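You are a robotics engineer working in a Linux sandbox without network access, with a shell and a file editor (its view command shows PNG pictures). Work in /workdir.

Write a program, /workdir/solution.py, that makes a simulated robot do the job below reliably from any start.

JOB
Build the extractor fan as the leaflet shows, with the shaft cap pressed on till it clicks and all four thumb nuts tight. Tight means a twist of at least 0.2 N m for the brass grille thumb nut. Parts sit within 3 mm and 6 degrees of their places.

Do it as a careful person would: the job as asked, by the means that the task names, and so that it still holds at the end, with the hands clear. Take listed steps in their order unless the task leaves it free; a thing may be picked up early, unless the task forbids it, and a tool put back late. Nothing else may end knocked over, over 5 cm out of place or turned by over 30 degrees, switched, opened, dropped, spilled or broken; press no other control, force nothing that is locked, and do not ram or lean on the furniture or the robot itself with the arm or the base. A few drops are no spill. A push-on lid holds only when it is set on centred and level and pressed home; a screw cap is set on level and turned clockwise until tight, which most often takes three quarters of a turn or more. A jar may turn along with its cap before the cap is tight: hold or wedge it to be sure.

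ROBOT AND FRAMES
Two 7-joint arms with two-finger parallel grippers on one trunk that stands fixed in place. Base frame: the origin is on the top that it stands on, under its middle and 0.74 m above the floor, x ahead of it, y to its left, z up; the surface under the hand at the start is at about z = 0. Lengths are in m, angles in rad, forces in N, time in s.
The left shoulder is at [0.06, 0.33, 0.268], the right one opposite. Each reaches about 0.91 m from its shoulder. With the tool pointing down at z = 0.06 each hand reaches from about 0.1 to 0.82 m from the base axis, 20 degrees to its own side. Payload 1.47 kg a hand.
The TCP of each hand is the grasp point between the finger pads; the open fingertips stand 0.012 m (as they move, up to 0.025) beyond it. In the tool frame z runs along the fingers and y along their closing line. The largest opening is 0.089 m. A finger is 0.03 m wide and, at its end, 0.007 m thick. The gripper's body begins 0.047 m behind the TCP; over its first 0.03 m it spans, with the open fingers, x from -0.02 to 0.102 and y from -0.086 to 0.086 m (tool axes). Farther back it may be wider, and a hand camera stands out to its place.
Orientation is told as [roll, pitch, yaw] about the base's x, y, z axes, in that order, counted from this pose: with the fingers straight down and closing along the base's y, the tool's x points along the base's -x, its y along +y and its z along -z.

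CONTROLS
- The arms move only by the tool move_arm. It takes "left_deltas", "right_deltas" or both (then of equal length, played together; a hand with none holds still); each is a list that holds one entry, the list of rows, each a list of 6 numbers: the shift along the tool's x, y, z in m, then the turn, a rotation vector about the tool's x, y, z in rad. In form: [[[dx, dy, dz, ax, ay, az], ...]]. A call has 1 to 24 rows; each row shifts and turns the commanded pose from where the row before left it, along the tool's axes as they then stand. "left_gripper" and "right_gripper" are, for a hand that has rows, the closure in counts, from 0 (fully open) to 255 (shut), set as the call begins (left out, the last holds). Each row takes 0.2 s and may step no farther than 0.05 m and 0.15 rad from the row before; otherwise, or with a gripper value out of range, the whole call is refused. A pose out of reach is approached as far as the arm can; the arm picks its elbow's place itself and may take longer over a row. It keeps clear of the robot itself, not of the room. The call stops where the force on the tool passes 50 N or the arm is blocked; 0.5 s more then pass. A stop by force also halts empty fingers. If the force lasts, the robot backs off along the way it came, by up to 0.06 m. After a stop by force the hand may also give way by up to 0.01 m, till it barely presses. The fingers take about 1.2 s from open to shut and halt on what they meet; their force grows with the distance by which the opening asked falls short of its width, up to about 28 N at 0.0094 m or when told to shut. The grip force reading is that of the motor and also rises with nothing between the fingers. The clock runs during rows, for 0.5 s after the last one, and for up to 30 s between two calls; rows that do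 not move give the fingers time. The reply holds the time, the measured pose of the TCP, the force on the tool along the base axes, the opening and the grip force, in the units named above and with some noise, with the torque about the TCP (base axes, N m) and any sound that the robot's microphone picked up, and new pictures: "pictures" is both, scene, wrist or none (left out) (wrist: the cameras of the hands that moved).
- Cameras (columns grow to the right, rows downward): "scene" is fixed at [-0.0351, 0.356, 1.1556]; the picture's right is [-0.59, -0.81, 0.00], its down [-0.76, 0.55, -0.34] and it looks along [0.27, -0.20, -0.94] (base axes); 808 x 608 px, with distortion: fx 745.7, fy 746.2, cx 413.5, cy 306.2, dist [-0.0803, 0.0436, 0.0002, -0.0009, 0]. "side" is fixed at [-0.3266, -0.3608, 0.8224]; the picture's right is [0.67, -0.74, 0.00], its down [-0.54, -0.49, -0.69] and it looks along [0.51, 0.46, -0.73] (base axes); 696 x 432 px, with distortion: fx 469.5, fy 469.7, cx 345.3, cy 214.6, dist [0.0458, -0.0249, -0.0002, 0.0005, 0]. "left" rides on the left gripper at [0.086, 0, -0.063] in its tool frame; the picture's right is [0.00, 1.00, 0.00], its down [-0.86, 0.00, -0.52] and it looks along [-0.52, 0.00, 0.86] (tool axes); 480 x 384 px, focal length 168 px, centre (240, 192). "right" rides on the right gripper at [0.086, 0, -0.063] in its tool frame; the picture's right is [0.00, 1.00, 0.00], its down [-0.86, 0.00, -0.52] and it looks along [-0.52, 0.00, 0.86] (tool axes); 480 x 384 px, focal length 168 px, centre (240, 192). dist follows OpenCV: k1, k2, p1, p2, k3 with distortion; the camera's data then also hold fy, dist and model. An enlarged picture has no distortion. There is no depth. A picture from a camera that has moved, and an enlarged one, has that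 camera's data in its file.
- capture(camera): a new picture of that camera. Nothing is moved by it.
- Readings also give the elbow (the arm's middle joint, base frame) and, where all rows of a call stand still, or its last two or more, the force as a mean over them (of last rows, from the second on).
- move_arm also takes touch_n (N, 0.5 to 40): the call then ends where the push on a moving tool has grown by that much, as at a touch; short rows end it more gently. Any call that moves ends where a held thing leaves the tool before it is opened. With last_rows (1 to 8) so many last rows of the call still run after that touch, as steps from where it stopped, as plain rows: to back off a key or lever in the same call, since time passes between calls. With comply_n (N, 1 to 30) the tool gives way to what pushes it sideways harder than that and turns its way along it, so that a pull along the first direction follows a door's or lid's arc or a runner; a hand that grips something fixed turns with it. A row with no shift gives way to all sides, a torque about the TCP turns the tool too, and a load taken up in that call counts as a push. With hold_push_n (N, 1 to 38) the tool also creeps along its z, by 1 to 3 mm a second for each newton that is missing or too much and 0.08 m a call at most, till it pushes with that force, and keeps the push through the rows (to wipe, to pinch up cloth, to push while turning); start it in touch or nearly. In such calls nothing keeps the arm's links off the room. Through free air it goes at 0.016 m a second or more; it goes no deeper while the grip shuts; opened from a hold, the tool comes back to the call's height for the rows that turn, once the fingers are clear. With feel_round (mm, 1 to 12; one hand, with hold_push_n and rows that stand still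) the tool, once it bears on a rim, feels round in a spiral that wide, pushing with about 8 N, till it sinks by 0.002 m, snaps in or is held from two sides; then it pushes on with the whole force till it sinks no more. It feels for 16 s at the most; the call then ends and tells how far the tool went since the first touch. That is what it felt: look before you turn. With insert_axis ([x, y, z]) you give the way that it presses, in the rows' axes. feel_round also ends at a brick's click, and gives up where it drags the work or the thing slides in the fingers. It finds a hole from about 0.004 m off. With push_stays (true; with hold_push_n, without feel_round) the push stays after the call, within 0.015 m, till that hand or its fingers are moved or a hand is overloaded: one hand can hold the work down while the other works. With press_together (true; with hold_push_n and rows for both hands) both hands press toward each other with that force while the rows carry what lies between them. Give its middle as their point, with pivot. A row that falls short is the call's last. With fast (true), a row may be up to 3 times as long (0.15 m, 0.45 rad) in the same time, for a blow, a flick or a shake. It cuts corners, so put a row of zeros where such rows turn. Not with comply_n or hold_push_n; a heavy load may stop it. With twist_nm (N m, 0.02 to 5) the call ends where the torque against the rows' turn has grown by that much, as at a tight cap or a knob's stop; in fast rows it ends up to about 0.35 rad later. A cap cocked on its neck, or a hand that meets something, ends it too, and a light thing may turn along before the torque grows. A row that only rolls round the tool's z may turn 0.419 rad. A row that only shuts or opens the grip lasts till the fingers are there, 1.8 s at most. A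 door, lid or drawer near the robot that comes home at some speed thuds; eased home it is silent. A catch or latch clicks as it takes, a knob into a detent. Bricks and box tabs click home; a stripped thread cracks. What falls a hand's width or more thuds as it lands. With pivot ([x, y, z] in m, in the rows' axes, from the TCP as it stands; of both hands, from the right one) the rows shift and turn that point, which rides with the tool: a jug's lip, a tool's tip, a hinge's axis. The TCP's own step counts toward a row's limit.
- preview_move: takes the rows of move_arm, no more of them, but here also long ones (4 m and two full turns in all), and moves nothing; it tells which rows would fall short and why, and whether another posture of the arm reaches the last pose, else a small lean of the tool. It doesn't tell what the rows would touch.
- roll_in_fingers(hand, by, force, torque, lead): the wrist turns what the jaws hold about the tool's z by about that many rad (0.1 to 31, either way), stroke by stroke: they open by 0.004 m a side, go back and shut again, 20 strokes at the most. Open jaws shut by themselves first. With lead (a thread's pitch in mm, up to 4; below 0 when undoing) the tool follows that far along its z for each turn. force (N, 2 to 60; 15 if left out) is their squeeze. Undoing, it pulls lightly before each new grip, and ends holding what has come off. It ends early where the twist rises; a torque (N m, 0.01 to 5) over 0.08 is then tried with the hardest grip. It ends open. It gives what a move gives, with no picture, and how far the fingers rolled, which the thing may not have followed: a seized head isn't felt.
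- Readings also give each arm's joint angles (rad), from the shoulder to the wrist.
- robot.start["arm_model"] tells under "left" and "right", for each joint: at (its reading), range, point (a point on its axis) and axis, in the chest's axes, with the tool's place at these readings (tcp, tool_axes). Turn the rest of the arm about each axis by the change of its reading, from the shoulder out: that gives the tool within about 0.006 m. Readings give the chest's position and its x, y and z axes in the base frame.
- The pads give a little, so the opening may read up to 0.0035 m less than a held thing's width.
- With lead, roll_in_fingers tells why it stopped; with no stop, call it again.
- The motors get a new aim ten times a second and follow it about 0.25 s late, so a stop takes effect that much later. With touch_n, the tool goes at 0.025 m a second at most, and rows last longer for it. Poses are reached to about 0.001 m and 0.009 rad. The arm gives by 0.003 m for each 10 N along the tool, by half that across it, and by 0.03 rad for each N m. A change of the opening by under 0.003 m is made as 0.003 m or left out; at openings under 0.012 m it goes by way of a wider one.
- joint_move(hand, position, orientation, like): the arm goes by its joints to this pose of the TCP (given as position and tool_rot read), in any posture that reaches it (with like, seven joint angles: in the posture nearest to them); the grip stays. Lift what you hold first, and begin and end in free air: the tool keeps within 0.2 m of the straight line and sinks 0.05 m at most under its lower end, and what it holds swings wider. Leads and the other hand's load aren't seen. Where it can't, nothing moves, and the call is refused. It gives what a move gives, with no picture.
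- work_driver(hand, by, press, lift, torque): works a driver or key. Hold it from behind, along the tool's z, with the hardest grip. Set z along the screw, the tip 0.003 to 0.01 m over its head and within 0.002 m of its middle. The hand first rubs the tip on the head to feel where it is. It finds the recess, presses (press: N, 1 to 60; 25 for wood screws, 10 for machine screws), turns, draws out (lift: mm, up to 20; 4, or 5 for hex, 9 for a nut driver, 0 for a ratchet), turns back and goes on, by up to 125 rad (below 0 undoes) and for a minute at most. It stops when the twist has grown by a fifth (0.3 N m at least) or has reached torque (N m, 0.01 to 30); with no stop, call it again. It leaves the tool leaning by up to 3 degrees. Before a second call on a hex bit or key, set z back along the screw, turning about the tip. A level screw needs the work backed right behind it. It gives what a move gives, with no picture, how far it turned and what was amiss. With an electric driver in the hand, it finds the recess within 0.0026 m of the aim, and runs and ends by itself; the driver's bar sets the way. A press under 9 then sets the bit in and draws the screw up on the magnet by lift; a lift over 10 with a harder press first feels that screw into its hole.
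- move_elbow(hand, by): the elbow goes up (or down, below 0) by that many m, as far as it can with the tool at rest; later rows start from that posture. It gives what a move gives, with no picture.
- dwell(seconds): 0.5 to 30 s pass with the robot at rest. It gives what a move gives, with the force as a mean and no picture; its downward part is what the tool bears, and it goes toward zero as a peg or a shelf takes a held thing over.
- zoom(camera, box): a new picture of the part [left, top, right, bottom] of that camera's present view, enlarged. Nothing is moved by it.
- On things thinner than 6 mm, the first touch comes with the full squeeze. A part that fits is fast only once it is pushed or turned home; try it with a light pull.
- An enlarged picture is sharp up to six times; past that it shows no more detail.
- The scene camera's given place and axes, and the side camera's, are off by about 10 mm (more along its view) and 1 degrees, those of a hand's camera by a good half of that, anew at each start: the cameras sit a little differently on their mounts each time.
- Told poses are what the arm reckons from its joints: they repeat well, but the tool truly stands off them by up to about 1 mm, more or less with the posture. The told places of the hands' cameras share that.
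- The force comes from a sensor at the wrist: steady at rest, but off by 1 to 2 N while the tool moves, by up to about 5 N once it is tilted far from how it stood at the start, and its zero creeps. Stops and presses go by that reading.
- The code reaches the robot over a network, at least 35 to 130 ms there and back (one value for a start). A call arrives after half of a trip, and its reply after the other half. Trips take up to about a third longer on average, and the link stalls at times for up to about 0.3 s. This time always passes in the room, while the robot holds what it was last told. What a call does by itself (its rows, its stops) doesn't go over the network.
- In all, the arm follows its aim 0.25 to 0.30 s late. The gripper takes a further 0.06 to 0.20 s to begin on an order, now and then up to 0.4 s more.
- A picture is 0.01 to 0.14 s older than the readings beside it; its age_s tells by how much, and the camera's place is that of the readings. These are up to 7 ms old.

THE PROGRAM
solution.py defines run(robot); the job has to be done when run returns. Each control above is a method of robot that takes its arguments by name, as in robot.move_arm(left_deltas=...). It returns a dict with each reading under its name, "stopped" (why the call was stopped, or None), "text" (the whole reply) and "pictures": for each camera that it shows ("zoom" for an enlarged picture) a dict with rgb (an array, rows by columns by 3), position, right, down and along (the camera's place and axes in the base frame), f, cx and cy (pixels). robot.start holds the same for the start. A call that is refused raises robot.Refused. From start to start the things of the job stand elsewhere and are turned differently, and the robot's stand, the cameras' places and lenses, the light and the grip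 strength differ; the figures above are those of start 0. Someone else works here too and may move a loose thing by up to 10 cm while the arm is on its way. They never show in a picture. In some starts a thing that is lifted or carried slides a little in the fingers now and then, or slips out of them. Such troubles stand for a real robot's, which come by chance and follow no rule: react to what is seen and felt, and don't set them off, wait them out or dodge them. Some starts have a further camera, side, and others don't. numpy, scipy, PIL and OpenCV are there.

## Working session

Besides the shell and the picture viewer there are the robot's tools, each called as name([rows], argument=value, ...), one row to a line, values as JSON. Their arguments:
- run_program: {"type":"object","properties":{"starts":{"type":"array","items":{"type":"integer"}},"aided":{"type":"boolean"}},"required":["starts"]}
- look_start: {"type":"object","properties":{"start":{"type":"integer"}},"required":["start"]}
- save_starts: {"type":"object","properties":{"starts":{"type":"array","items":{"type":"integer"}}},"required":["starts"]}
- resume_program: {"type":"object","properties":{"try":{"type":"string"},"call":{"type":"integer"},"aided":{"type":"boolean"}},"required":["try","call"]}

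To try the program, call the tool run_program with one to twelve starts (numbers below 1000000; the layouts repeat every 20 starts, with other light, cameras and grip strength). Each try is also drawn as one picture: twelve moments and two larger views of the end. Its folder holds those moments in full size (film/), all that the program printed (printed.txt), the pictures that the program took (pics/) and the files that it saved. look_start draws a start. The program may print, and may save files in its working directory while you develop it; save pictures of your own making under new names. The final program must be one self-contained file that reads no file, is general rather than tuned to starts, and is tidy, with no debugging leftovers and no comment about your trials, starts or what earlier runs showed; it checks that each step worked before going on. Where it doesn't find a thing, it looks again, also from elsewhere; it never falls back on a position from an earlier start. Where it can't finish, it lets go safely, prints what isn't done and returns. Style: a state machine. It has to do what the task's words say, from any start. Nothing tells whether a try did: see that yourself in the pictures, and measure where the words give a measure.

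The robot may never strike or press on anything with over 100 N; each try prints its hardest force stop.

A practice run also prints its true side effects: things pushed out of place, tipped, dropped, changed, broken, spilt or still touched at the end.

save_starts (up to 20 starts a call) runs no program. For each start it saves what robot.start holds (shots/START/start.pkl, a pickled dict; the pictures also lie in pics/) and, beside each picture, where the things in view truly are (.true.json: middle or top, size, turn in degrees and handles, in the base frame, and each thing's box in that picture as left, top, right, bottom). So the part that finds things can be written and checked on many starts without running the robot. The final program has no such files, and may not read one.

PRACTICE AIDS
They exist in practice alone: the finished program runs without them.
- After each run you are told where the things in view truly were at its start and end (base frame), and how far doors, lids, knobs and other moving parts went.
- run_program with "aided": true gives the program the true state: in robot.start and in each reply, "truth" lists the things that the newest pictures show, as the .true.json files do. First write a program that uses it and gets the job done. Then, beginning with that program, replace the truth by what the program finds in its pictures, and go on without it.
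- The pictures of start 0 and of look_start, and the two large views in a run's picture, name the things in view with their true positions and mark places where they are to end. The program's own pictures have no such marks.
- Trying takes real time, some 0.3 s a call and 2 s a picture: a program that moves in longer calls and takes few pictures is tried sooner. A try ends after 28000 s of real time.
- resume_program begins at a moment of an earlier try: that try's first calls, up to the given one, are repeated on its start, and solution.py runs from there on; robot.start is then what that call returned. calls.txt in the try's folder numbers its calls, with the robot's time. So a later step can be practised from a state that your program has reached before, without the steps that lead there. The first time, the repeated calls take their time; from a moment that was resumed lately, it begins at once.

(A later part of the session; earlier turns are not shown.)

View /workdir/runs/002_start1/pics/000_scene.png

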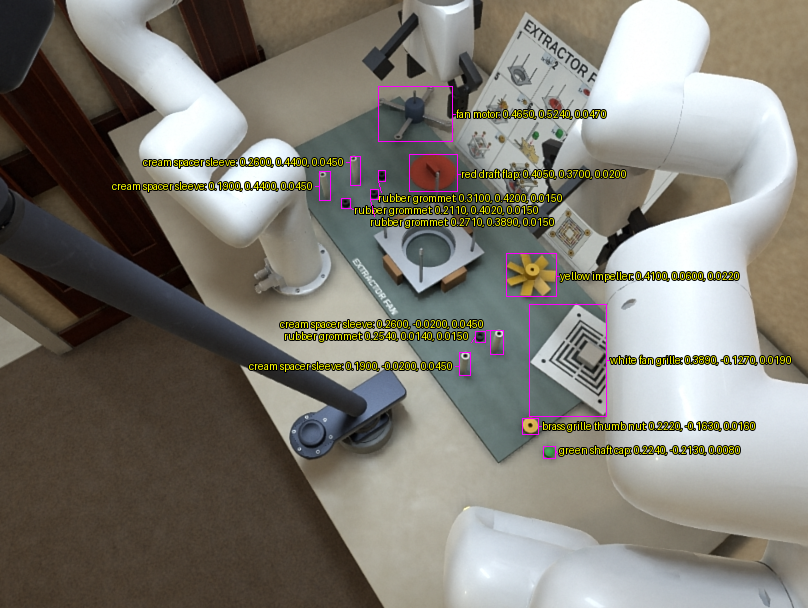

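```bash
cd /workdir && cat > tools_list.py <<'E'
import json,glob,pickle,sys
import numpy as np
for s in range(20):
    d=pickle.load(open(f'shots/{s}/start.pkl','rb'))
    th={}
    for f in glob.glob(f'shots/{s}/pics/*.true.json'):
        for t in json.load(open(f))['things']:
            th[(t['name'],tuple(t['centre']))]=t
    print('==',s,d['left_position'],d['right_position'],d['chest position'],np.round(d['chest axes'][0],3),d['pictures']['scene']['position'],list(d['pictures']), d['pictures']['left']['f'],d['pictures']['right']['f'])
    for k in sorted(th):
        t=th[k]; print('   ',t['name'],t['centre'],t['size'],t['yaw'],t['tilt'],t['foot_top_z'],{a:b for a,b in t.items() if a not in('name','centre','size','yaw','tilt','foot_top_z','box')})
E
python3 tools_list.py | head -230
```

```text
== 0 [0.3933, 0.2438, 0.3311] [0.3703, -0.1265, 0.3199] [0.0, 0.0, 0.2682] [ 1. -0.  0.] [-0.0351  0.356   1.1556] ['scene', 'right', 'left', 'side'] 167.9 167.9
    brass grille thumb nut [0.048, 0.534, 0.007] [0.026, 0.026, 0.014] -87.0 0 [0.0, 0.014] {}
    brass grille thumb nut [0.209, -0.137, 0.016] [0.026, 0.026, 0.014] 109.0 0 [0.009, 0.023] {}
    brass grille thumb nut [0.237, -0.068, 0.016] [0.026, 0.026, 0.014] -54.0 0 [0.009, 0.023] {}
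    cream spacer sleeve [0.19, -0.02, 0.045] [0.013, 0.013, 0.072] -90.0 0 [0.009, 0.081] {}
    cream spacer sleeve [0.19, 0.44, 0.045] [0.013, 0.013, 0.072] -90.0 0 [0.009, 0.081] {}
    cream spacer sleeve [0.26, -0.02, 0.045] [0.013, 0.013, 0.072] -90.0 0 [0.009, 0.081] {}
    cream spacer sleeve [0.26, 0.44, 0.045] [0.013, 0.013, 0.072] -90.0 0 [0.009, 0.081] {}
    fan motor [0.399, 0.61, 0.045] [0.133, 0.133, 0.075] -29.0 13 [-0.012, 0.103] {}
    green shaft cap [0.193, -0.29, 0.008] [0.018, 0.018, 0.015] 93.0 0 [0.0, 0.015] {}
    red draft flap [0.405, 0.37, 0.02] [0.098, 0.098, 0.021] -90.0 0 [0.009, 0.03] {}
    rubber grommet [0.101, 0.087, 0.006] [0.016, 0.016, 0.012] -125.0 0 [0.0, 0.012] {}
    rubber grommet [0.148, 0.084, 0.015] [0.016, 0.016, 0.012] 80.0 0 [0.009, 0.021] {}
    rubber grommet [0.302, 0.359, 0.015] [0.016, 0.016, 0.012] -55.0 0 [0.009, 0.021] {}
    rubber grommet [0.461, 0.268, 0.015] [0.016, 0.016, 0.012] 124.0 0 [0.009, 0.021] {}
    white fan grille [0.38, -0.09, 0.019] [0.15, 0.15, 0.02] -90.0 0 [0.009, 0.029] {}
    yellow impeller [0.41, 0.06, 0.022] [0.094, 0.096, 0.026] -90.0 0 [0.009, 0.035] {}
== 1 [0.3088, 0.2409, 0.3794] [0.3164, -0.0487, 0.3749] [0.0001, 0.0001, 0.2681] [ 1. -0.  0.] [-0.0683 -0.2779  0.9429] ['scene', 'right', 'left', 'side'] 167.9 167.9
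    brass grille thumb nut [0.106, 0.579, 0.007] [0.026, 0.026, 0.014] -58.0 0 [0.0, 0.014] {}
    brass grille thumb nut [0.131, 0.449, 0.007] [0.026, 0.026, 0.014] -13.0 0 [0.0, 0.014] {}
    brass grille thumb nut [0.222, -0.163, 0.016] [0.026, 0.026, 0.014] 133.0 0 [0.009, 0.023] {}
    cream spacer sleeve [0.19, -0.02, 0.045] [0.013, 0.013, 0.072] -90.0 0 [0.009, 0.081] {}
    cream spacer sleeve [0.19, 0.44, 0.045] [0.013, 0.013, 0.072] -90.0 0 [0.009, 0.081] {}
    cream spacer sleeve [0.26, -0.02, 0.045] [0.013, 0.013, 0.072] -90.0 0 [0.009, 0.081] {}
    cream spacer sleeve [0.26, 0.44, 0.045] [0.013, 0.013, 0.072] -90.0 0 [0.009, 0.081] {}
    fan motor [0.465, 0.524, 0.047] [0.133, 0.133, 0.075] -105.0 0 [0.009, 0.084] {}
    green shaft cap [0.224, -0.213, 0.008] [0.018, 0.018, 0.015] -180.0 0 [0.0, 0.015] {}
    red draft flap [0.405, 0.37, 0.02] [0.098, 0.098, 0.021] -90.0 0 [0.009, 0.03] {}
    rubber grommet [0.211, 0.402, 0.015] [0.016, 0.016, 0.012] -69.0 0 [0.009, 0.021] {}
    rubber grommet [0.254, 0.014, 0.015] [0.016, 0.016, 0.012] 112.0 0 [0.009, 0.021] {}
    rubber grommet [0.271, 0.389, 0.015] [0.016, 0.016, 0.012] 132.0 0 [0.009, 0.021] {}
    rubber grommet [0.31, 0.42, 0.015] [0.016, 0.016, 0.012] 83.0 0 [0.009, 0.021] {}
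    white fan grille [0.389, -0.127, 0.019] [0.15, 0.15, 0.02] -74.0 0 [0.009, 0.029] {}
    yellow impeller [0.41, 0.06, 0.022] [0.094, 0.096, 0.026] -90.0 0 [0.009, 0.035] {}
== 2 [0.3772, 0.1031, 0.3076] [0.3976, -0.3091, 0.2895] [0.0001, -0.0, 0.268] [ 1. -0.  0.] [-0.088   0.0076  0.7768] ['scene', 'right', 'left', 'side'] 167.9 167.9
    brass grille thumb nut [0.208, 0.429, 0.016] [0.026, 0.026, 0.014] 72.0 0 [0.009, 0.023] {}
    brass grille thumb nut [0.239, 0.325, 0.016] [0.026, 0.026, 0.014] 176.0 0 [0.009, 0.023] {}
    brass grille thumb nut [0.293, -0.286, 0.016] [0.026, 0.026, 0.014] 5.0 0 [0.009, 0.023] {}
    cream spacer sleeve [0.24, -0.17, 0.045] [0.013, 0.013, 0.072] -90.0 0 [0.009, 0.081] {}
    cream spacer sleeve [0.24, 0.29, 0.045] [0.013, 0.013, 0.072] -90.0 0 [0.009, 0.081] {}
    cream spacer sleeve [0.31, -0.17, 0.045] [0.013, 0.013, 0.072] -90.0 0 [0.009, 0.081] {}
    cream spacer sleeve [0.31, 0.29, 0.045] [0.013, 0.013, 0.072] -90.0 0 [0.009, 0.081] {}
    fan motor [0.337, 0.449, 0.047] [0.133, 0.133, 0.075] -114.0 0 [0.009, 0.084] {}
    green shaft cap [0.293, -0.325, 0.017] [0.018, 0.018, 0.015] 61.0 0 [0.009, 0.024] {}
    red draft flap [0.455, 0.22, 0.02] [0.098, 0.098, 0.021] -90.0 0 [0.009, 0.03] {}
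    rubber grommet [0.137, 0.223, 0.006] [0.016, 0.016, 0.012] 113.0 0 [0.0, 0.012] {}
    rubber grommet [0.196, 0.267, 0.015] [0.016, 0.016, 0.012] 121.0 0 [0.009, 0.021] {}
    rubber grommet [0.326, 0.26, 0.015] [0.016, 0.016, 0.012] 105.0 0 [0.009, 0.021] {}
    rubber grommet [0.366, -0.074, 0.015] [0.016, 0.016, 0.012] 149.0 0 [0.009, 0.021] {}
    white fan grille [0.463, -0.319, 0.019] [0.15, 0.15, 0.02] -20.0 0 [0.009, 0.029] {}
    yellow impeller [0.473, -0.139, 0.022] [0.094, 0.096, 0.026] 97.0 0 [0.009, 0.035] {}
== 3 [0.5148, 0.001, 0.271] [0.4146, -0.4853, 0.3557] [0.0001, -0.0001, 0.2681] [1. 0. 0.] [ 0.0356 -0.0541  1.1068] ['scene', 'right', 'left', 'side'] 167.9 167.9
    brass grille thumb nut [0.181, 0.309, 0.007] [0.026, 0.026, 0.014] 122.0 0 [0.0, 0.014] {}
    brass grille thumb nut [0.228, 0.314, 0.016] [0.026, 0.026, 0.014] 81.0 0 [0.009, 0.023] {}
    brass grille thumb nut [0.305, -0.309, 0.016] [0.026, 0.026, 0.014] -141.0 0 [0.009, 0.023] {}
    cream spacer sleeve [0.24, -0.27, 0.045] [0.013, 0.013, 0.072] -90.0 0 [0.009, 0.081] {}
    cream spacer sleeve [0.24, 0.19, 0.045] [0.013, 0.013, 0.072] -90.0 0 [0.009, 0.081] {}
    cream spacer sleeve [0.31, -0.27, 0.045] [0.013, 0.013, 0.072] -90.0 0 [0.009, 0.081] {}
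    cream spacer sleeve [0.31, 0.19, 0.045] [0.013, 0.013, 0.072] -90.0 0 [0.009, 0.081] {}
    fan motor [0.512, 0.323, 0.047] [0.133, 0.133, 0.075] 27.0 0 [0.009, 0.084] {}
    green shaft cap [0.278, -0.462, 0.008] [0.018, 0.018, 0.015] -125.0 0 [0.0, 0.015] {}
    red draft flap [0.455, 0.12, 0.02] [0.098, 0.098, 0.021] -90.0 0 [0.009, 0.03] {}
    rubber grommet [0.137, 0.129, 0.006] [0.016, 0.016, 0.012] -180.0 0 [0.0, 0.012] {}
    rubber grommet [0.213, -0.211, 0.015] [0.016, 0.016, 0.012] -52.0 0 [0.009, 0.021] {}
    rubber grommet [0.348, -0.165, 0.015] [0.016, 0.016, 0.012] -161.0 0 [0.009, 0.021] {}
    rubber grommet [0.515, -0.021, 0.015] [0.016, 0.016, 0.012] 113.0 0 [0.009, 0.021] {}
    white fan grille [0.449, -0.372, 0.019] [0.15, 0.15, 0.02] 12.0 0 [0.009, 0.029] {}
    yellow impeller [0.46, -0.19, 0.022] [0.094, 0.096, 0.026] -90.0 0 [0.009, 0.035] {}
== 4 [0.4618, 0.0276, 0.3045] [0.3124, -0.2355, 0.3754] [-0.0001, 0.0, 0.2679] [ 1. -0.  0.] [ 0.0222 -0.0506  1.0871] ['scene', 'right', 'left', 'side'] 167.9 167.9
    brass grille thumb nut [0.215, 0.399, 0.016] [0.026, 0.026, 0.014] 96.0 0 [0.009, 0.023] {}
    brass grille thumb nut [0.268, -0.39, 0.007] [0.026, 0.026, 0.014] -122.0 0 [0.0, 0.014] {}
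    brass grille thumb nut [0.31, 0.328, 0.016] [0.026, 0.026, 0.014] -74.0 0 [0.009, 0.023] {}
    cream spacer sleeve [0.24, -0.17, 0.045] [0.013, 0.013, 0.072] -90.0 0 [0.009, 0.081] {}
    cream spacer sleeve [0.24, 0.29, 0.045] [0.013, 0.013, 0.072] -90.0 0 [0.009, 0.081] {}
    cream spacer sleeve [0.31, -0.17, 0.045] [0.013, 0.013, 0.072] -90.0 0 [0.009, 0.081] {}
    cream spacer sleeve [0.31, 0.29, 0.045] [0.013, 0.013, 0.072] -90.0 0 [0.009, 0.081] {}
    fan motor [0.477, 0.437, 0.047] [0.133, 0.133, 0.075] -35.0 0 [0.009, 0.084] {}
    green shaft cap [0.284, -0.373, 0.009] [0.018, 0.018, 0.015] 5.0 90 [-0.003, 0.021] {}
    red draft flap [0.455, 0.22, 0.02] [0.098, 0.098, 0.021] -90.0 0 [0.009, 0.03] {}
    rubber grommet [0.09, 0.171, 0.006] [0.016, 0.016, 0.012] -76.0 0 [0.0, 0.012] {}
    rubber grommet [0.141, -0.138, 0.006] [0.016, 0.016, 0.012] -122.0 0 [0.0, 0.012] {}
    rubber grommet [0.376, -0.125, 0.015] [0.016, 0.016, 0.012] -157.0 0 [0.009, 0.021] {}
    rubber grommet [0.379, 0.22, 0.015] [0.016, 0.016, 0.012] -11.0 0 [0.009, 0.021] {}
    white fan grille [0.474, -0.243, 0.019] [0.15, 0.15, 0.02] -93.0 0 [0.009, 0.029] {}
    yellow impeller [0.46, -0.09, 0.022] [0.094, 0.096, 0.026] -90.0 0 [0.009, 0.035] {}
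== 5 [0.3711, 0.123, 0.3557] [0.341, -0.1934, 0.3401] [-0.0001, -0.0, 0.268] [ 1. -0.  0.] [-0.0828  0.0084  0.7819] ['scene', 'right', 'left', 'side'] 167.9 167.9
    brass grille thumb nut [0.169, 0.338, 0.007] [0.026, 0.026, 0.014] -174.0 0 [0.0, 0.014] {}
    brass grille thumb nut [0.312, 0.514, 0.007] [0.026, 0.026, 0.014] 149.0 0 [0.0, 0.014] {}
    brass grille thumb nut [0.318, -0.262, 0.016] [0.026, 0.026, 0.014] 119.0 0 [0.009, 0.023] {}
    cream spacer sleeve [0.24, -0.12, 0.045] [0.013, 0.013, 0.072] -90.0 0 [0.009, 0.081] {}
    cream spacer sleeve [0.24, 0.34, 0.045] [0.013, 0.013, 0.072] -90.0 0 [0.009, 0.081] {}
    cream spacer sleeve [0.31, -0.12, 0.045] [0.013, 0.013, 0.072] -90.0 0 [0.009, 0.081] {}
    cream spacer sleeve [0.31, 0.34, 0.045] [0.013, 0.013, 0.072] -90.0 0 [0.009, 0.081] {}
    fan motor [0.537, 0.415, 0.045] [0.133, 0.133, 0.075] 17.0 14 [-0.012, 0.102] {}
    green shaft cap [0.316, -0.33, 0.008] [0.018, 0.018, 0.015] 20.0 0 [0.0, 0.015] {}
    red draft flap [0.455, 0.27, 0.02] [0.098, 0.098, 0.021] -90.0 0 [0.009, 0.03] {}
    rubber grommet [0.182, 0.251, 0.006] [0.016, 0.016, 0.012] -15.0 0 [0.0, 0.012] {}
    rubber grommet [0.249, -0.079, 0.015] [0.016, 0.016, 0.012] 40.0 0 [0.009, 0.021] {}
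    rubber grommet [0.342, -0.055, 0.015] [0.016, 0.016, 0.012] -70.0 0 [0.009, 0.021] {}
    rubber grommet [0.498, 0.193, 0.015] [0.016, 0.016, 0.012] 139.0 0 [0.009, 0.021] {}
    white fan grille [0.507, -0.199, 0.019] [0.15, 0.15, 0.02] -84.0 0 [0.009, 0.029] {}
    yellow impeller [0.46, -0.04, 0.022] [0.094, 0.096, 0.026] -90.0 0 [0.009, 0.035] {}
== 6 [0.3789, 0.0982, 0.2932] [0.4269, -0.1792, 0.3049] [0.0001, 0.0002, 0.2679] [ 1. -0.  0.] [-0.0347  0.1476  1.0475] ['scene', 'right', 'left', 'side'] 167.9 167.9
    brass grille thumb nut [0.18, 0.481, 0.016] [0.026, 0.026, 0.014] 21.0 0 [0.009, 0.023] {}
    brass grille thumb nut [0.229, 0.458, 0.016] [0.026, 0.026, 0.014] -118.0 0 [0.009, 0.023] {}
    brass grille thumb nut [0.26, -0.2, 0.016] [0.026, 0.026, 0.014] -90.0 0 [0.009, 0.023] {}
    cream spacer sleeve [0.19, -0.12, 0.045] [0.013, 0.013, 0.072] -90.0 0 [0.009, 0.081] {}
    cream spacer sleeve [0.19, 0.34, 0.045] [0.013, 0.013, 0.072] -90.0 0 [0.009, 0.081] {}
    cream spacer sleeve [0.26, -0.12, 0.045] [0.013, 0.013, 0.072] -90.0 0 [0.009, 0.081] {}
    cream spacer sleeve [0.26, 0.34, 0.045] [0.013, 0.013, 0.072] -90.0 0 [0.009, 0.081] {}
    fan motor [0.447, 0.445, 0.047] [0.133, 0.133, 0.075] -121.0 0 [0.009, 0.084] {}
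    green shaft cap [0.266, -0.321, 0.009] [0.018, 0.018, 0.015] -1.0 90 [-0.003, 0.021] {}
    red draft flap [0.405, 0.27, 0.02] [0.098, 0.098, 0.021] -90.0 0 [0.009, 0.03] {}
    rubber grommet [0.048, 0.229, 0.006] [0.016, 0.016, 0.012] -38.0 0 [0.0, 0.012] {}
    rubber grommet [0.146, -0.033, 0.015] [0.016, 0.016, 0.012] -14.0 0 [0.009, 0.021] {}
    rubber grommet [0.312, 0.287, 0.015] [0.016, 0.016, 0.012] 163.0 0 [0.009, 0.021] {}
    rubber grommet [0.33, -0.092, 0.015] [0.016, 0.016, 0.012] 93.0 0 [0.009, 0.021] {}
    white fan grille [0.431, -0.192, 0.019] [0.15, 0.15, 0.02] 89.0 0 [0.009, 0.029] {}
    yellow impeller [0.41, -0.04, 0.022] [0.094, 0.096, 0.026] -90.0 0 [0.009, 0.035] {}
== 7 [0.3193, -0.0273, 0.3797] [0.4236, -0.4749, 0.3702] [-0.0, -0.0002, 0.268] [ 1. -0.  0.] [-8.820e-02  1.000e-04  7.763e-01] ['scene', 'right', 'left', 'side'] 167.9 167.9
    brass grille thumb nut [0.096, 0.215, 0.007] [0.026, 0.026, 0.014] -56.0 0 [0.0, 0.014] {}
    brass grille thumb nut [0.282, 0.349, 0.016] [0.026, 0.026, 0.014] -47.0 0 [0.009, 0.023] {}
    brass grille thumb nut [0.309, -0.461, 0.007] [0.026, 0.026, 0.014] -65.0 0 [0.0, 0.014] {}
    cream spacer sleeve [0.24, -0.27, 0.045] [0.013, 0.013, 0.072] -90.0 0 [0.009, 0.081] {}
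    cream spacer sleeve [0.24, 0.19, 0.045] [0.013, 0.013, 0.072] -90.0 0 [0.009, 0.081] {}
    cream spacer sleeve [0.31, -0.27, 0.045] [0.013, 0.013, 0.072] -90.0 0 [0.009, 0.081] {}
    cream spacer sleeve [0.31, 0.19, 0.045] [0.013, 0.013, 0.072] -90.0 0 [0.009, 0.081] {}
    fan motor [0.466, 0.324, 0.047] [0.133, 0.133, 0.075] -113.0 0 [0.009, 0.084] {}
    green shaft cap [0.305, -0.356, 0.017] [0.018, 0.018, 0.015] -177.0 0 [0.009, 0.024] {}
    red draft flap [0.455, 0.12, 0.02] [0.098, 0.098, 0.021] -90.0 0 [0.009, 0.03] {}
    rubber grommet [0.121, 0.153, 0.006] [0.016, 0.016, 0.012] 86.0 0 [0.0, 0.012] {}
    rubber grommet [0.219, 0.073, 0.015] [0.016, 0.016, 0.012] -35.0 0 [0.009, 0.021] {}
    rubber grommet [0.346, -0.259, 0.015] [0.016, 0.016, 0.012] -33.0 0 [0.009, 0.021] {}
    rubber grommet [0.475, 0.033, 0.015] [0.016, 0.016, 0.012] 169.0 0 [0.009, 0.021] {}
    white fan grille [0.519, -0.37, 0.019] [0.15, 0.15, 0.02] 117.0 0 [0.009, 0.029] {}
    yellow impeller [0.46, -0.19, 0.022] [0.094, 0.096, 0.026] -90.0 0 [0.009, 0.035] {}
== 8 [0.4382, 0.149, 0.2717] [0.3249, -0.2189, 0.3641] [0.0002, -0.0, 0.2681] [ 1. -0.  0.] [-0.0367  0.0341  1.1173] ['scene', 'right', 'left', 'side'] 167.9 167.9
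    brass grille thumb nut [0.105, 0.456, 0.007] [0.026, 0.026, 0.014] 110.0 0 [0.0, 0.014] {}
    brass grille thumb nut [0.179, 0.477, 0.016] [0.026, 0.026, 0.014] -97.0 0 [0.009, 0.023] {}
    brass grille thumb nut [0.229, -0.155, 0.016] [0.026, 0.026, 0.014] 85.0 0 [0.009, 0.023] {}
    cream spacer sleeve [0.19, -0.12, 0.045] [0.013, 0.013, 0.072] -90.0 0 [0.009, 0.081] {}
    cream spacer sleeve [0.19, 0.34, 0.045] [0.013, 0.013, 0.072] -90.0 0 [0.009, 0.081] {}
    cream spacer sleeve [0.26, -0.12, 0.045] [0.013, 0.013, 0.072] -90.0 0 [0.009, 0.081] {}
    cream spacer sleeve [0.26, 0.34, 0.045] [0.013, 0.013, 0.072] -90.0 0 [0.009, 0.081] {}
    fan motor [0.421, 0.461, 0.047] [0.133, 0.133, 0.075] -25.0 0 [0.009, 0.084] {}
    green shaft cap [0.267, -0.317, 0.008] [0.018, 0.018, 0.015] 11.0 0 [0.0, 0.015] {}
    red draft flap [0.405, 0.27, 0.02] [0.098, 0.098, 0.021] -90.0 0 [0.009, 0.03] {}
    rubber grommet [0.11, 0.215, 0.006] [0.016, 0.016, 0.012] 54.0 0 [0.0, 0.012] {}
    rubber grommet [0.136, 0.252, 0.009] [0.016, 0.016, 0.012] -95.0 42 [-0.002, 0.021] {}
    rubber grommet [0.338, -0.047, 0.015] [0.016, 0.016, 0.012] -87.0 0 [0.009, 0.021] {}
    rubber grommet [0.448, 0.088, 0.015] [0.016, 0.016, 0.012] -144.0 0 [0.009, 0.021] {}
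    white fan grille [0.456, -0.22, 0.019] [0.15, 0.15, 0.02] 142.0 0 [0.009, 0.029] {}
    yellow impeller [0.41, -0.04, 0.022] [0.094, 0.096, 0.026] -90.0 0 [0.009, 0.035] {}
== 9 [0.4811, 0.0913, 0.2831] [0.3947, -0.2433, 0.3207] [-0.0, -0.0, 0.2681] [ 1. -0.  0.] [ 0.0327 -0.0851  1.1163] ['scene', 'right', 'left', 'side'] 167.9 167.9
    brass grille thumb nut [0.199, 0.468, 0.016] [0.026, 0.026, 0.014] 107.0 0 [0.009, 0.023] {}
    brass grille thumb nut [0.249, -0.289, 0.012] [0.026, 0.026, 0.014] 22.0 55 [-0.004, 0.028] {}
    brass grille thumb nut [0.254, 0.435, 0.016] [0.026, 0.026, 0.014] 87.0 0 [0.009, 0.023] {}
    cream spacer sleeve [0.19, -0.12, 0.045] [0.013, 0.013, 0.072] -90.0 0 [0.009, 0.081] {}
    cream spacer sleeve [0.19, 0.34, 0.045] [0.013, 0.013, 0.072] -90.0 0 [0.009, 0.081] {}
    cream spacer sleeve [0.26, -0.12, 0.045] [0.013, 0.013, 0.072] -90.0 0 [0.009, 0.081] {}
    cream spacer sleeve [0.26, 0.34, 0.045] [0.013, 0.013, 0.072] -90.0 0 [0.009, 0.081] {}
    fan motor [0.391, 0.47, 0.047] [0.133, 0.133, 0.075] 97.0 0 [0.009, 0.084] {}
    green shaft cap [0.244, -0.37, 0.008] [0.018, 0.018, 0.015] 173.0 0 [0.0, 0.015] {}
    red draft flap [0.377, 0.33, 0.02] [0.098, 0.098, 0.021] -176.0 0 [0.009, 0.03] {}
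    rubber grommet [0.1, -0.069, 0.006] [0.016, 0.016, 0.012] 27.0 0 [0.0, 0.012] {}
    rubber grommet [0.227, 0.26, 0.015] [0.016, 0.016, 0.012] 18.0 0 [0.009, 0.021] {}
    rubber grommet [0.435, 0.057, 0.015] [0.016, 0.016, 0.012] 100.0 0 [0.009, 0.021] {}
    rubber grommet [0.464, 0.172, 0.015] [0.016, 0.016, 0.012] 177.0 0 [0.009, 0.021] {}
    white fan grille [0.415, -0.229, 0.019] [0.15, 0.15, 0.02] 123.0 0 [0.009, 0.029] {}
    yellow impeller [0.41, -0.04, 0.022] [0.094, 0.096, 0.026] -90.0 0 [0.009, 0.035] {}
== 10 [0.3904, 0.03, 0.3357] [0.4507, -0.4556, 0.2837] [-0.0, -0.0, 0.2682] [ 1. -0.  0.] [-0.0847  0.0041  0.7797] ['scene', 'right', 'left', 'side'] 167.9 167.9
    brass grille thumb nut [0.227, 0.441, 0.016] [0.026, 0.026, 0.014] -140.0 0 [0.009, 0.023] {}
    brass grille thumb nut [0.266, 0.336, 0.016] [0.026, 0.026, 0.014] 140.0 0 [0.009, 0.023] {}
    brass grille thumb nut [0.31, -0.218, 0.016] [0.026, 0.026, 0.014] 119.0 0 [0.009, 0.023] {}
    cream spacer sleeve [0.24, -0.17, 0.045] [0.013, 0.013, 0.072] -90.0 0 [0.009, 0.081] {}
    cream spacer sleeve [0.24, 0.29, 0.045] [0.013, 0.013, 0.072] -90.0 0 [0.009, 0.081] {}
    cream spacer sleeve [0.31, -0.17, 0.045] [0.013, 0.013, 0.072] -90.0 0 [0.009, 0.081] {}
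    cream spacer sleeve [0.31, 0.29, 0.045] [0.013, 0.013, 0.072] -90.0 0 [0.009, 0.081] {}
    fan motor [0.473, 0.441, 0.047] [0.133, 0.133, 0.075] 114.0 0 [0.009, 0.084] {}
    green shaft cap [0.322, -0.305, 0.017] [0.018, 0.018, 0.015] 23.0 0 [0.009, 0.024] {}
    red draft flap [0.434, 0.265, 0.02] [0.098, 0.098, 0.021] -128.0 0 [0.009, 0.03] {}
    rubber grommet [0.213, -0.08, 0.015] [0.016, 0.016, 0.012] -123.0 0 [0.009, 0.021] {}
    rubber grommet [0.278, -0.13, 0.015] [0.016, 0.016, 0.012] -134.0 0 [0.009, 0.021] {}
    rubber grommet [0.335, 0.207, 0.015] [0.016, 0.016, 0.012] -177.0 0 [0.009, 0.021] {}
    rubber grommet [0.347, -0.077, 0.015] [0.016, 0.016, 0.012] -57.0 0 [0.009, 0.021] {}
    white fan grille [0.468, -0.301, 0.019] [0.15, 0.15, 0.02] -60.0 0 [0.009, 0.029] {}
    yellow impeller [0.46, -0.09, 0.022] [0.094, 0.096, 0.026] -90.0 0 [0.009, 0.035] {}
== 11 [0.4624, -0.0138, 0.2817] [0.3491, -0.3903, 0.3558] [-0.0002, 0.0001, 0.2681] [1. 0. 0.] [-0.0537 -0.0096  1.1051] ['scene', 'right', 'left', 'side'] 167.9 167.9
    brass grille thumb nut [0.101, 0.239, 0.007] [0.026, 0.026, 0.014] 93.0 0 [0.0, 0.014] {}
    brass grille thumb nut [0.196, 0.408, 0.011] [0.026, 0.026, 0.014] 62.0 52 [-0.006, 0.029] {}
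    brass grille thumb nut [0.255, -0.338, 0.016] [0.026, 0.026, 0.014] -10.0 0 [0.009, 0.023] {}
    cream spacer sleeve [0.19, -0.22, 0.045] [0.013, 0.013, 0.072] -90.0 0 [0.009, 0.081] {}
    cream spacer sleeve [0.19, 0.24, 0.045] [0.013, 0.013, 0.072] -90.0 0 [0.009, 0.081] {}
    cream spacer sleeve [0.26, -0.22, 0.045] [0.013, 0.013, 0.072] -90.0 0 [0.009, 0.081] {}
    cream spacer sleeve [0.26, 0.24, 0.045] [0.013, 0.013, 0.072] -90.0 0 [0.009, 0.081] {}
    fan motor [0.446, 0.318, 0.047] [0.133, 0.133, 0.075] 180.0 0 [0.009, 0.084] {}
    green shaft cap [0.267, -0.393, 0.008] [0.018, 0.018, 0.015] 173.0 0 [0.0, 0.015] {}
    red draft flap [0.405, 0.17, 0.02] [0.098, 0.098, 0.021] -90.0 0 [0.009, 0.03] {}
    rubber grommet [0.055, 0.16, 0.006] [0.016, 0.016, 0.012] -172.0 0 [0.0, 0.012] {}
    rubber grommet [0.232, -0.125, 0.015] [0.016, 0.016, 0.012] -47.0 0 [0.009, 0.021] {}
    rubber grommet [0.304, -0.201, 0.015] [0.016, 0.016, 0.012] 123.0 0 [0.009, 0.021] {}
    rubber grommet [0.334, 0.158, 0.015] [0.016, 0.016, 0.012] -164.0 0 [0.009, 0.021] {}
    white fan grille [0.42, -0.346, 0.019] [0.15, 0.15, 0.02] 105.0 0 [0.009, 0.029] {}
    yellow impeller [0.41, -0.14, 0.022] [0.094, 0.096, 0.026] -90.0 0 [0.009, 0.035] {}
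== 12 [0.3936, 0.2426, 0.2781] [0.4275, -0.1755, 0.2892] [0.0001, 0.0002, 0.2681] [ 1. -0.  0.] [-0.0886  0.0187  0.7781] ['scene', 'right', 'left', 'side'] 167.9 167.9
    brass grille thumb nut [0.06, 0.465, 0.007] [0.026, 0.026, 0.014] -12.0 0 [0.0, 0.014] {}
    brass grille thumb nut [0.186, 0.511, 0.009] [0.026, 0.026, 0.014] -24.0 19 [-0.003, 0.021] {}
    brass grille thumb nut [0.3, -0.124, 0.016] [0.026, 0.026, 0.014] 31.0 0 [0.009, 0.023] {}
    cream spacer sleeve [0.24, -0.07, 0.045] [0.013, 0.013, 0.072] -90.0 0 [0.009, 0.081] {}
    cream spacer sleeve [0.24, 0.39, 0.045] [0.013, 0.013, 0.072] -90.0 0 [0.009, 0.081] {}
    cream spacer sleeve [0.31, -0.07, 0.045] [0.013, 0.013, 0.072] -90.0 0 [0.009, 0.081] {}
    cream spacer sleeve [0.31, 0.39, 0.045] [0.013, 0.013, 0.072] -90.0 0 [0.009, 0.081] {}
    fan motor [0.521, 0.504, 0.047] [0.133, 0.133, 0.075] -2.0 0 [0.009, 0.084] {}
    green shaft cap [0.298, -0.211, 0.017] [0.018, 0.018, 0.015] -171.0 0 [0.009, 0.024] {}
    red draft flap [0.455, 0.32, 0.02] [0.098, 0.098, 0.021] -90.0 0 [0.009, 0.03] {}
    rubber grommet [0.101, 0.031, 0.006] [0.016, 0.016, 0.012] 91.0 0 [0.0, 0.012] {}
    rubber grommet [0.226, 0.291, 0.015] [0.016, 0.016, 0.012] 125.0 0 [0.009, 0.021] {}
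    rubber grommet [0.323, -0.027, 0.015] [0.016, 0.016, 0.012] -13.0 0 [0.009, 0.021] {}
    rubber grommet [0.374, 0.324, 0.015] [0.016, 0.016, 0.012] -94.0 0 [0.009, 0.021] {}
    white fan grille [0.459, -0.164, 0.019] [0.15, 0.15, 0.02] -72.0 0 [0.009, 0.029] {}
    yellow impeller [0.46, 0.01, 0.022] [0.094, 0.096, 0.026] -90.0 0 [0.009, 0.035] {}
== 13 [0.4618, 0.0278, 0.2831] [0.3598, -0.2906, 0.3688] [0.0001, 0.0, 0.2679] [ 1. -0.  0.] [-0.0259 -0.0657  1.0449] ['scene', 'right', 'left', 'side'] 167.9 167.9
    brass grille thumb nut [0.205, 0.371, 0.016] [0.026, 0.026, 0.014] -11.0 0 [0.009, 0.023] {}
    brass grille thumb nut [0.224, 0.298, 0.016] [0.026, 0.026, 0.014] 35.0 0 [0.009, 0.023] {}
    brass grille thumb nut [0.23, -0.299, 0.016] [0.026, 0.026, 0.014] -5.0 0 [0.009, 0.023] {}
    cream spacer sleeve [0.19, -0.22, 0.045] [0.013, 0.013, 0.072] -90.0 0 [0.009, 0.081] {}
    cream spacer sleeve [0.19, 0.24, 0.045] [0.013, 0.013, 0.072] -90.0 0 [0.009, 0.081] {}
    cream spacer sleeve [0.26, -0.22, 0.045] [0.013, 0.013, 0.072] -90.0 0 [0.009, 0.081] {}
    cream spacer sleeve [0.26, 0.24, 0.045] [0.013, 0.013, 0.072] -90.0 0 [0.009, 0.081] {}
    fan motor [0.439, 0.336, 0.047] [0.133, 0.133, 0.075] 102.0 0 [0.009, 0.084] {}
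```

```bash
cd /workdir && mkdir -p v && python3 -c "
from PIL import Image
for k in range(2):
    M=Image.new('RGB',(4*500,3*376))
    for i in range(12):
        s=k*12+i
        if s>19: break
        M.paste(Image.open(f'shots/{s}/pics/000_scene.png').resize((500,376)),((i%4)*500,(i//4)*376))
    M.save(f'v/m{k}.png')
"
```

```text
(no output)
```

View /workdir/v/m0.png

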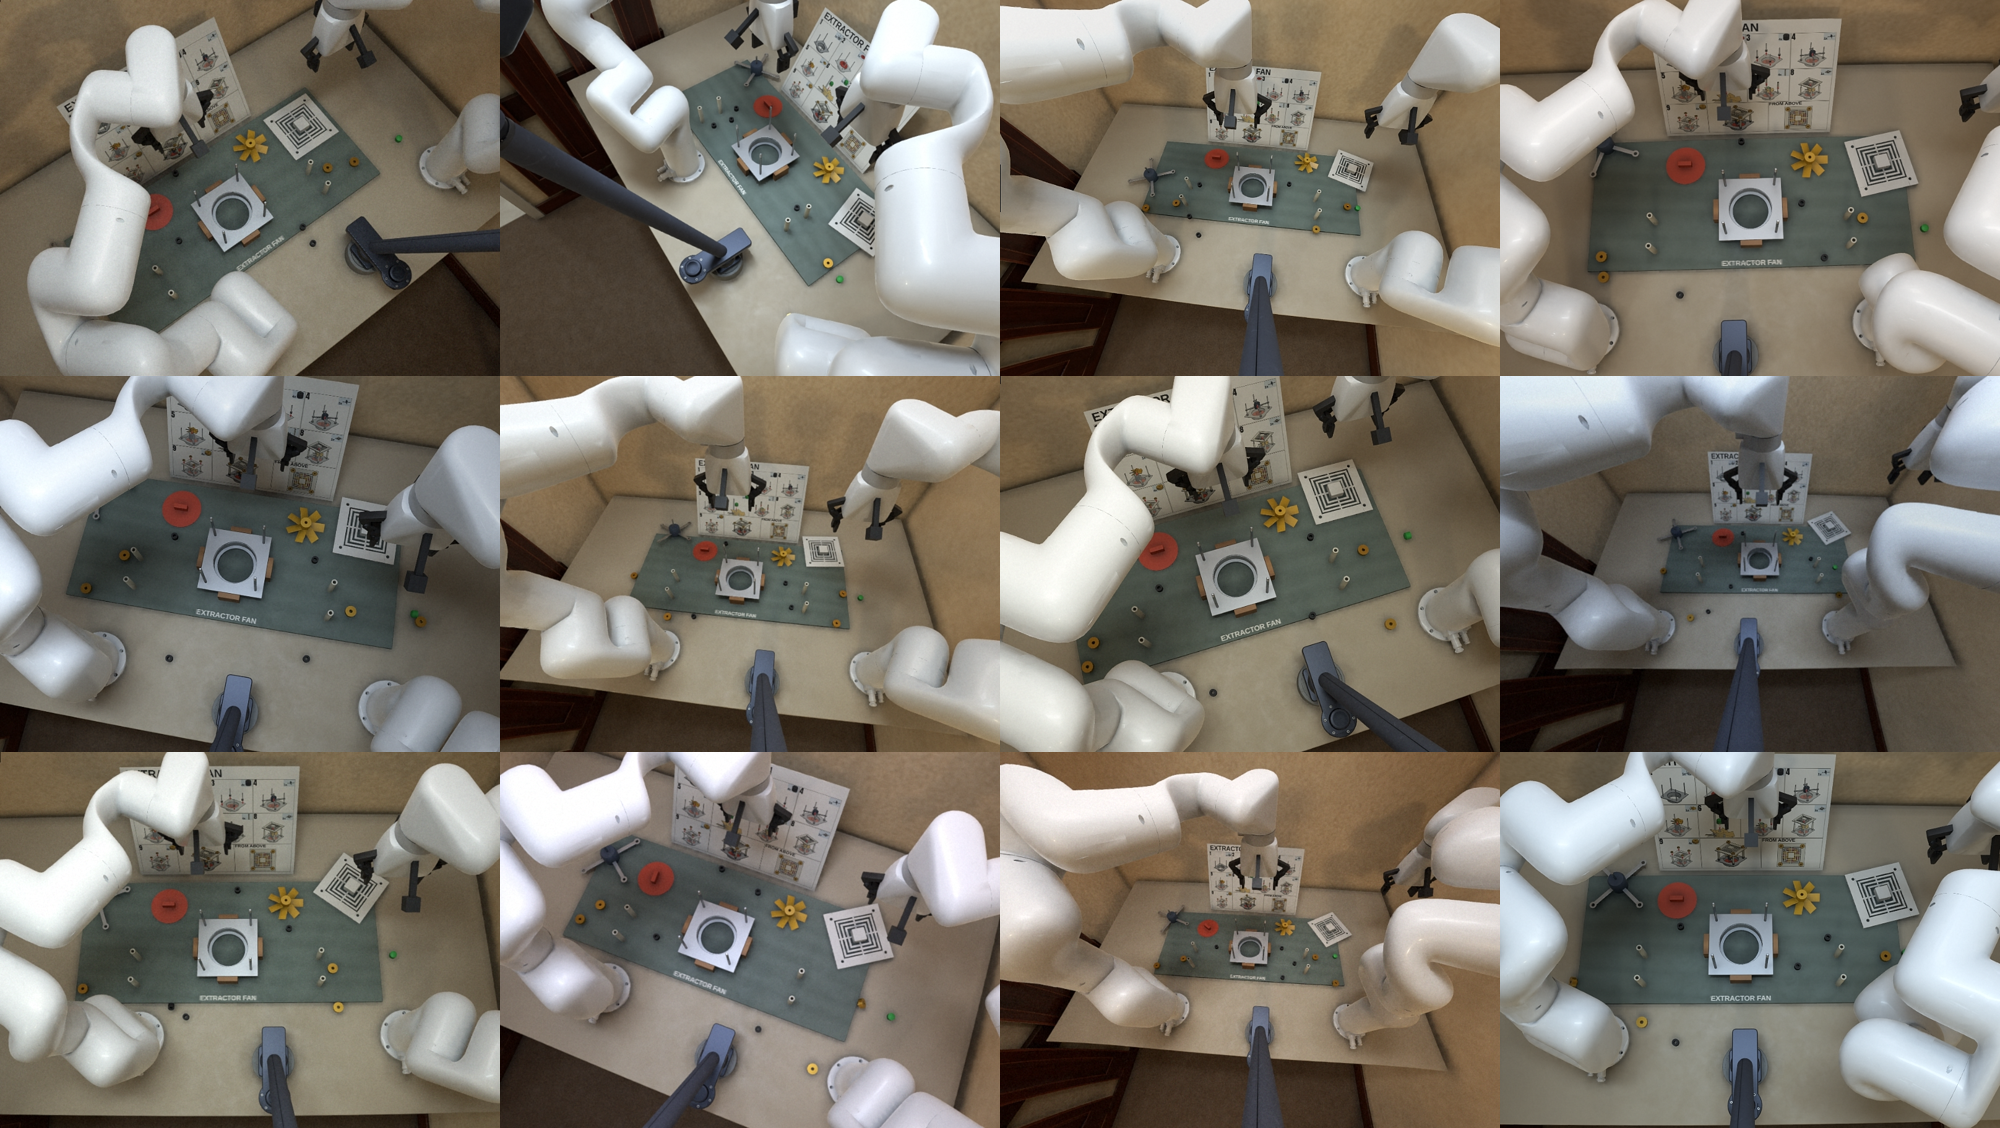

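```bash
cd /workdir && python3 tools_list.py | awk '/^== /{s=$2} /tilt/{} {if ($0 !~ /^==/) print s, $0}' | grep -vE '\] -?[0-9.]+ 0 \[' ; python3 tools_list.py | grep '^==' | tail -7;  python3 tools_list.py | grep -E 'motor' | tail -7
```

```text
0     fan motor [0.399, 0.61, 0.045] [0.133, 0.133, 0.075] -29.0 13 [-0.012, 0.103] {}
4     green shaft cap [0.284, -0.373, 0.009] [0.018, 0.018, 0.015] 5.0 90 [-0.003, 0.021] {}
5     fan motor [0.537, 0.415, 0.045] [0.133, 0.133, 0.075] 17.0 14 [-0.012, 0.102] {}
6     green shaft cap [0.266, -0.321, 0.009] [0.018, 0.018, 0.015] -1.0 90 [-0.003, 0.021] {}
8     rubber grommet [0.136, 0.252, 0.009] [0.016, 0.016, 0.012] -95.0 42 [-0.002, 0.021] {}
9     brass grille thumb nut [0.249, -0.289, 0.012] [0.026, 0.026, 0.014] 22.0 55 [-0.004, 0.028] {}
11     brass grille thumb nut [0.196, 0.408, 0.011] [0.026, 0.026, 0.014] 62.0 52 [-0.006, 0.029] {}
12     brass grille thumb nut [0.186, 0.511, 0.009] [0.026, 0.026, 0.014] -24.0 19 [-0.003, 0.021] {}
16     fan motor [0.534, 0.495, 0.045] [0.133, 0.133, 0.075] 131.0 13 [-0.012, 0.103] {}
17     fan motor [0.378, 0.569, 0.043] [0.133, 0.133, 0.075] 155.0 12 [-0.012, 0.099] {}
== 13 [0.4618, 0.0278, 0.2831] [0.3598, -0.2906, 0.3688] [0.0001, 0.0, 0.2679] [ 1. -0.  0.] [-0.0259 -0.0657  1.0449] ['scene', 'right', 'left', 'side'] 167.9 167.9
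== 14 [0.3668, 0.1393, 0.3273] [0.397, -0.2389, 0.3291] [0.0, -0.0002, 0.2679] [ 1. -0.  0.] [-0.1291 -0.4413  0.8563] ['scene', 'right', 'left', 'side'] 167.9 167.9
== 15 [0.4613, 0.0306, 0.3394] [0.3707, -0.2765, 0.354] [0.0001, 0.0, 0.2681] [ 1. -0.  0.] [ 0.0369 -0.0699  1.1054] ['scene', 'right', 'left', 'side'] 167.9 167.9
== 16 [0.3806, 0.0906, 0.3131] [0.3219, -0.2226, 0.3698] [0.0001, 0.0001, 0.2679] [ 1. -0.  0.] [-0.0853  0.0166  0.7807] ['scene', 'right', 'left', 'side'] 167.9 167.9
== 17 [0.3633, 0.1467, 0.3484] [0.3801, -0.094, 0.2974] [-0.0001, 0.0, 0.268] [ 1. -0.  0.] [-0.0787  0.1561  1.0916] ['scene', 'right', 'left', 'side'] 167.9 167.9
== 18 [0.3173, 0.0475, 0.3795] [0.3742, -0.2725, 0.338] [-0.0, -0.0001, 0.2679] [1. 0. 0.] [ 0.5876 -0.0942  1.1064] ['scene', 'right', 'left', 'side'] 167.9 167.9
== 19 [0.3905, 0.0288, 0.3136] [0.3771, -0.2681, 0.3566] [-0.0, -0.0, 0.268] [ 1. -0.  0.] [-0.011   0.0392  1.0833] ['scene', 'right', 'left', 'side'] 167.9 167.9
    fan motor [0.439, 0.336, 0.047] [0.133, 0.133, 0.075] 102.0 0 [0.009, 0.084] {}
    fan motor [0.455, 0.452, 0.047] [0.133, 0.133, 0.075] 162.0 0 [0.009, 0.084] {}
    fan motor [0.465, 0.393, 0.047] [0.133, 0.133, 0.075] 18.0 0 [0.009, 0.084] {}
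    fan motor [0.534, 0.495, 0.045] [0.133, 0.133, 0.075] 131.0 13 [-0.012, 0.103] {}
    fan motor [0.378, 0.569, 0.043] [0.133, 0.133, 0.075] 155.0 12 [-0.012, 0.099] {}
    fan motor [0.502, 0.475, 0.047] [0.133, 0.133, 0.075] -63.0 0 [0.009, 0.084] {}
    fan motor [0.431, 0.39, 0.047] [0.133, 0.133, 0.075] 56.0 0 [0.009, 0.084] {}
```

```bash
cd /workdir && cat > solution.py <<'E'
import numpy as np, time
from scipy.spatial.transform import Rotation as Rot
from PIL import Image
R0=np.diag([-1.,1,-1])
def rot(rpy): return Rot.from_euler('xyz',rpy).as_matrix()@R0
class A:
    def __init__(s,robot): s.r=robot; s.last=robot.start
    def pose(s,h): return np.array(s.last[h+'_position']),rot(s.last[h+'_tool_rot'])
    def go(s,h,p,R,**k):
        p0,Ra=s.pose(h); p=np.array(p)
        rv=Rot.from_matrix(Ra.T@R).as_rotvec()
        n=int(max(1,np.ceil(np.linalg.norm(p-p0)/0.045),np.ceil(np.linalg.norm(rv)/0.14)))
        rows=[]
        for i in range(n):
            Ri=Ra@Rot.from_rotvec(rv*i/n).as_matrix()
            rows.append([*(Ri.T@(p-p0)/n),*(rv/n)])
        rows=[[float(x) for x in r] for r in rows]
        for i in range(0,n,24):
            s.last=s.r.move_arm(**{h+'_deltas':[rows[i:i+24]]},**k)
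        print(s.last['text'])
        return s.last
def run(robot):
    a=A(robot)
    print(robot.start.keys())
    a.go('left',[0.35,0.55,0.35],R0)
    a.go('right',[0.3,-0.55,0.35],R0)
    t=time.time()
    r=robot.capture(camera='scene')
    print(r.keys(), r['text'],time.time()-t)
    r=robot.zoom(camera='scene',box=[250,20,560,230])
    print(r.keys(), r['text'],{k:v for k,v in r['pictures']['zoom'].items() if k!='rgb'},r['pictures']['zoom']['rgb'].shape)
    for b in ([255,40,405,130],[400,40,550,130],[255,120,405,220],[400,120,550,220],[340,260,470,410],[130,200,350,330],[450,200,690,330]):
        r=robot.zoom(camera='scene',box=b)
        print(r['pictures']['zoom']['rgb'].shape)
E
```

```text
(no output)
```

run_program(starts=[3], aided=true)

```text
start 3: the program ran to its end; ended at 7 s after 11 calls; force stops 0; side effects: none; picture: runs/003_start3/film.png
truly, at the start (base frame, m): red draft flap middle [0.455, 0.12, 0.02], turned -90.0 degrees; fan motor middle [0.512, 0.323, 0.047], turned 27.0 degrees; yellow impeller middle [0.46, -0.19, 0.022], turned -90.0 degrees; white fan grille middle [0.449, -0.372, 0.019], turned 12.0 degrees; rubber grommet middle [0.515, -0.021, 0.015], turned 113.0 degrees; cream spacer sleeve middle [0.31, 0.19, 0.045], turned -90.0 degrees; rubber grommet middle [0.137, 0.129, 0.006], turned -180.0 degrees; cream spacer sleeve middle [0.24, 0.19, 0.045], turned -90.0 degrees; rubber grommet middle [0.348, -0.165, 0.015], turned -161.0 degrees; cream spacer sleeve middle [0.31, -0.27, 0.045], turned -90.0 degrees; rubber grommet middle [0.213, -0.211, 0.015], turned -52.0 degrees; cream spacer sleeve middle [0.24, -0.27, 0.045], turned -90.0 degrees; green shaft cap middle [0.278, -0.462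, 0.008], turned -125.0 degrees; brass grille thumb nut middle [0.181, 0.309, 0.007], turned 122.0 degrees; brass grille thumb nut middle [0.228, 0.314, 0.016], turned 81.0 degrees; brass grille thumb nut middle [0.305, -0.309, 0.016], turned -141.0 degrees
truly, at the end (base frame, m): red draft flap middle [0.455, 0.12, 0.02], turned -90.0 degrees; fan motor middle [0.512, 0.323, 0.047], turned 27.0 degrees; yellow impeller middle [0.46, -0.19, 0.022], turned -90.0 degrees; white fan grille middle [0.449, -0.372, 0.019], turned 12.0 degrees; rubber grommet middle [0.515, -0.021, 0.015], turned 113.0 degrees; cream spacer sleeve middle [0.31, 0.19, 0.045], turned -90.0 degrees; rubber grommet middle [0.137, 0.129, 0.006], turned -180.0 degrees; cream spacer sleeve middle [0.24, 0.19, 0.045], turned -90.0 degrees; rubber grommet middle [0.348, -0.165, 0.015], turned -161.0 degrees; cream spacer sleeve middle [0.31, -0.27, 0.045], turned -90.0 degrees; rubber grommet middle [0.213, -0.211, 0.015], turned -52.0 degrees; cream spacer sleeve middle [0.24, -0.27, 0.045], turned -90.0 degrees; green shaft cap middle [0.278, -0.462, 0.008], turned -125.0 degrees; brass grille thumb nut middle [0.181, 0.309, 0.007], turned 122.0 degrees; brass grille thumb nut middle [0.228, 0.314, 0.016], turned 81.0 degrees; brass grille thumb nut middle [0.305, -0.309, 0.016], turned -141.0 degrees
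rce', 'right_torque', 'right_width', 'right_gripper_force', 'right_joint angles', 'right_elbow', 'chest position', 'chest axes', 'truth', 'pictures', 'arm_model'])
time: 3.6
left_position: [0.3498, 0.5492, 0.3478]
left_tool_rot: [-0.009, -0.002, 0.0]
left_wrist_force: [-0.2, -0.1, -0.1]
left_torque: [0.01, -0.03, 0.0]
left_width: 0.0888
left_gripper_force: 0.0
left_joint angles: [0.888, -0.974, -0.897, 2.011, -0.717, 1.799, -3.065]
left_elbow: [-0.05, 0.5301, 0.46]
right_position: [0.4147, -0.4849, 0.3556]
right_tool_rot: [0.0, 0.0, 0.0]
right_wrist_force: [-0.1, 0.1, 0.1]
right_torque: [-0.02, -0.02, 0.0]
right_width: 0.0888
right_gripper_force: 0.0
right_joint angles: [-1.117, -0.375, 0.565, 1.983, 0.199, 1.484, 2.541]
right_elbow: [0.0559, -0.2579, 0.5568]
left joints allow a turn about the tool's z of: [0.524, -6.283]
the left forearm leant on something, up to 28 N
chest position: [0.0001, -0.0001, 0.2681]
chest axes: [[1.0, 0.0, 0.0], [0.0, 1.0, 0.0], [0.0, 0.0, 1.0]]
stops so far: 1
stopped in row 13 (left hand): the arm was blocked (forearm on something outside); the commanded pose is now the measured one
time: 5.7
left_position: [0.35, 0.5491, 0.3487]
left_tool_rot: [-0.007, -0.002, 0.0]
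left_wrist_force: [-0.1, 0.0, 0.1]
left_torque: [0.0, -0.02, 0.01]
left_width: 0.0888
left_gripper_force: 0.0
left_joint angles: [0.887, -0.972, -0.895, 2.009, -0.717, 1.799, -3.067]
left_elbow: [-0.049, 0.5291, 0.4599]
right_position: [0.3006, -0.5499, 0.3497]
right_tool_rot: [0.0, 0.0, 0.0]
right_wrist_force: [0.2, 0.3, 0.3]
right_torque: [-0.05, 0.03, 0.0]
right_width: 0.0888
right_gripper_force: 0.0
right_joint angles: [-1.152, -0.543, 0.298, 2.168, 0.154, 1.499, 2.238]
right_elbow: [0.03, -0.2239, 0.5452]
right joints allow a turn about the tool's z of: [1.92, -6.283]
chest position: [0.0001, -0.0001, 0.2681]
chest axes: [[1.0, 0.0, 0.0], [0.0, 1.0, 0.0], [0.0, 0.0, 1.0]]
stops so far: 1
dict_keys(['stopped', 'text', 'taken', 'truth', 'pictures']) taken 0.8495476245880127
dict_keys(['stopped', 'text', '2.57 times; it has an f, cx and cy of its own', 'truth', 'pictures']) 2.57 times; it has an f, cx and cy of its own {'position': array([ 0.0356, -0.0541,  1.1068]), 'right': array([-0.0317, -0.9995,  0.    ]), 'down': array([-0.958 ,  0.0304, -0.2852]), 'along': array([ 0.285 , -0.009 , -0.9585]), 'f': 1935.6, 'cx': 425.7, 'cy': 775.3, 'age_s': 0.098} (609, 808, 3)
(609, 808, 3)
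(609, 808, 3)
(609, 808, 3)
(609, 808, 3)
(609, 808, 3)
(609, 808, 3)
(609, 808, 3)
```

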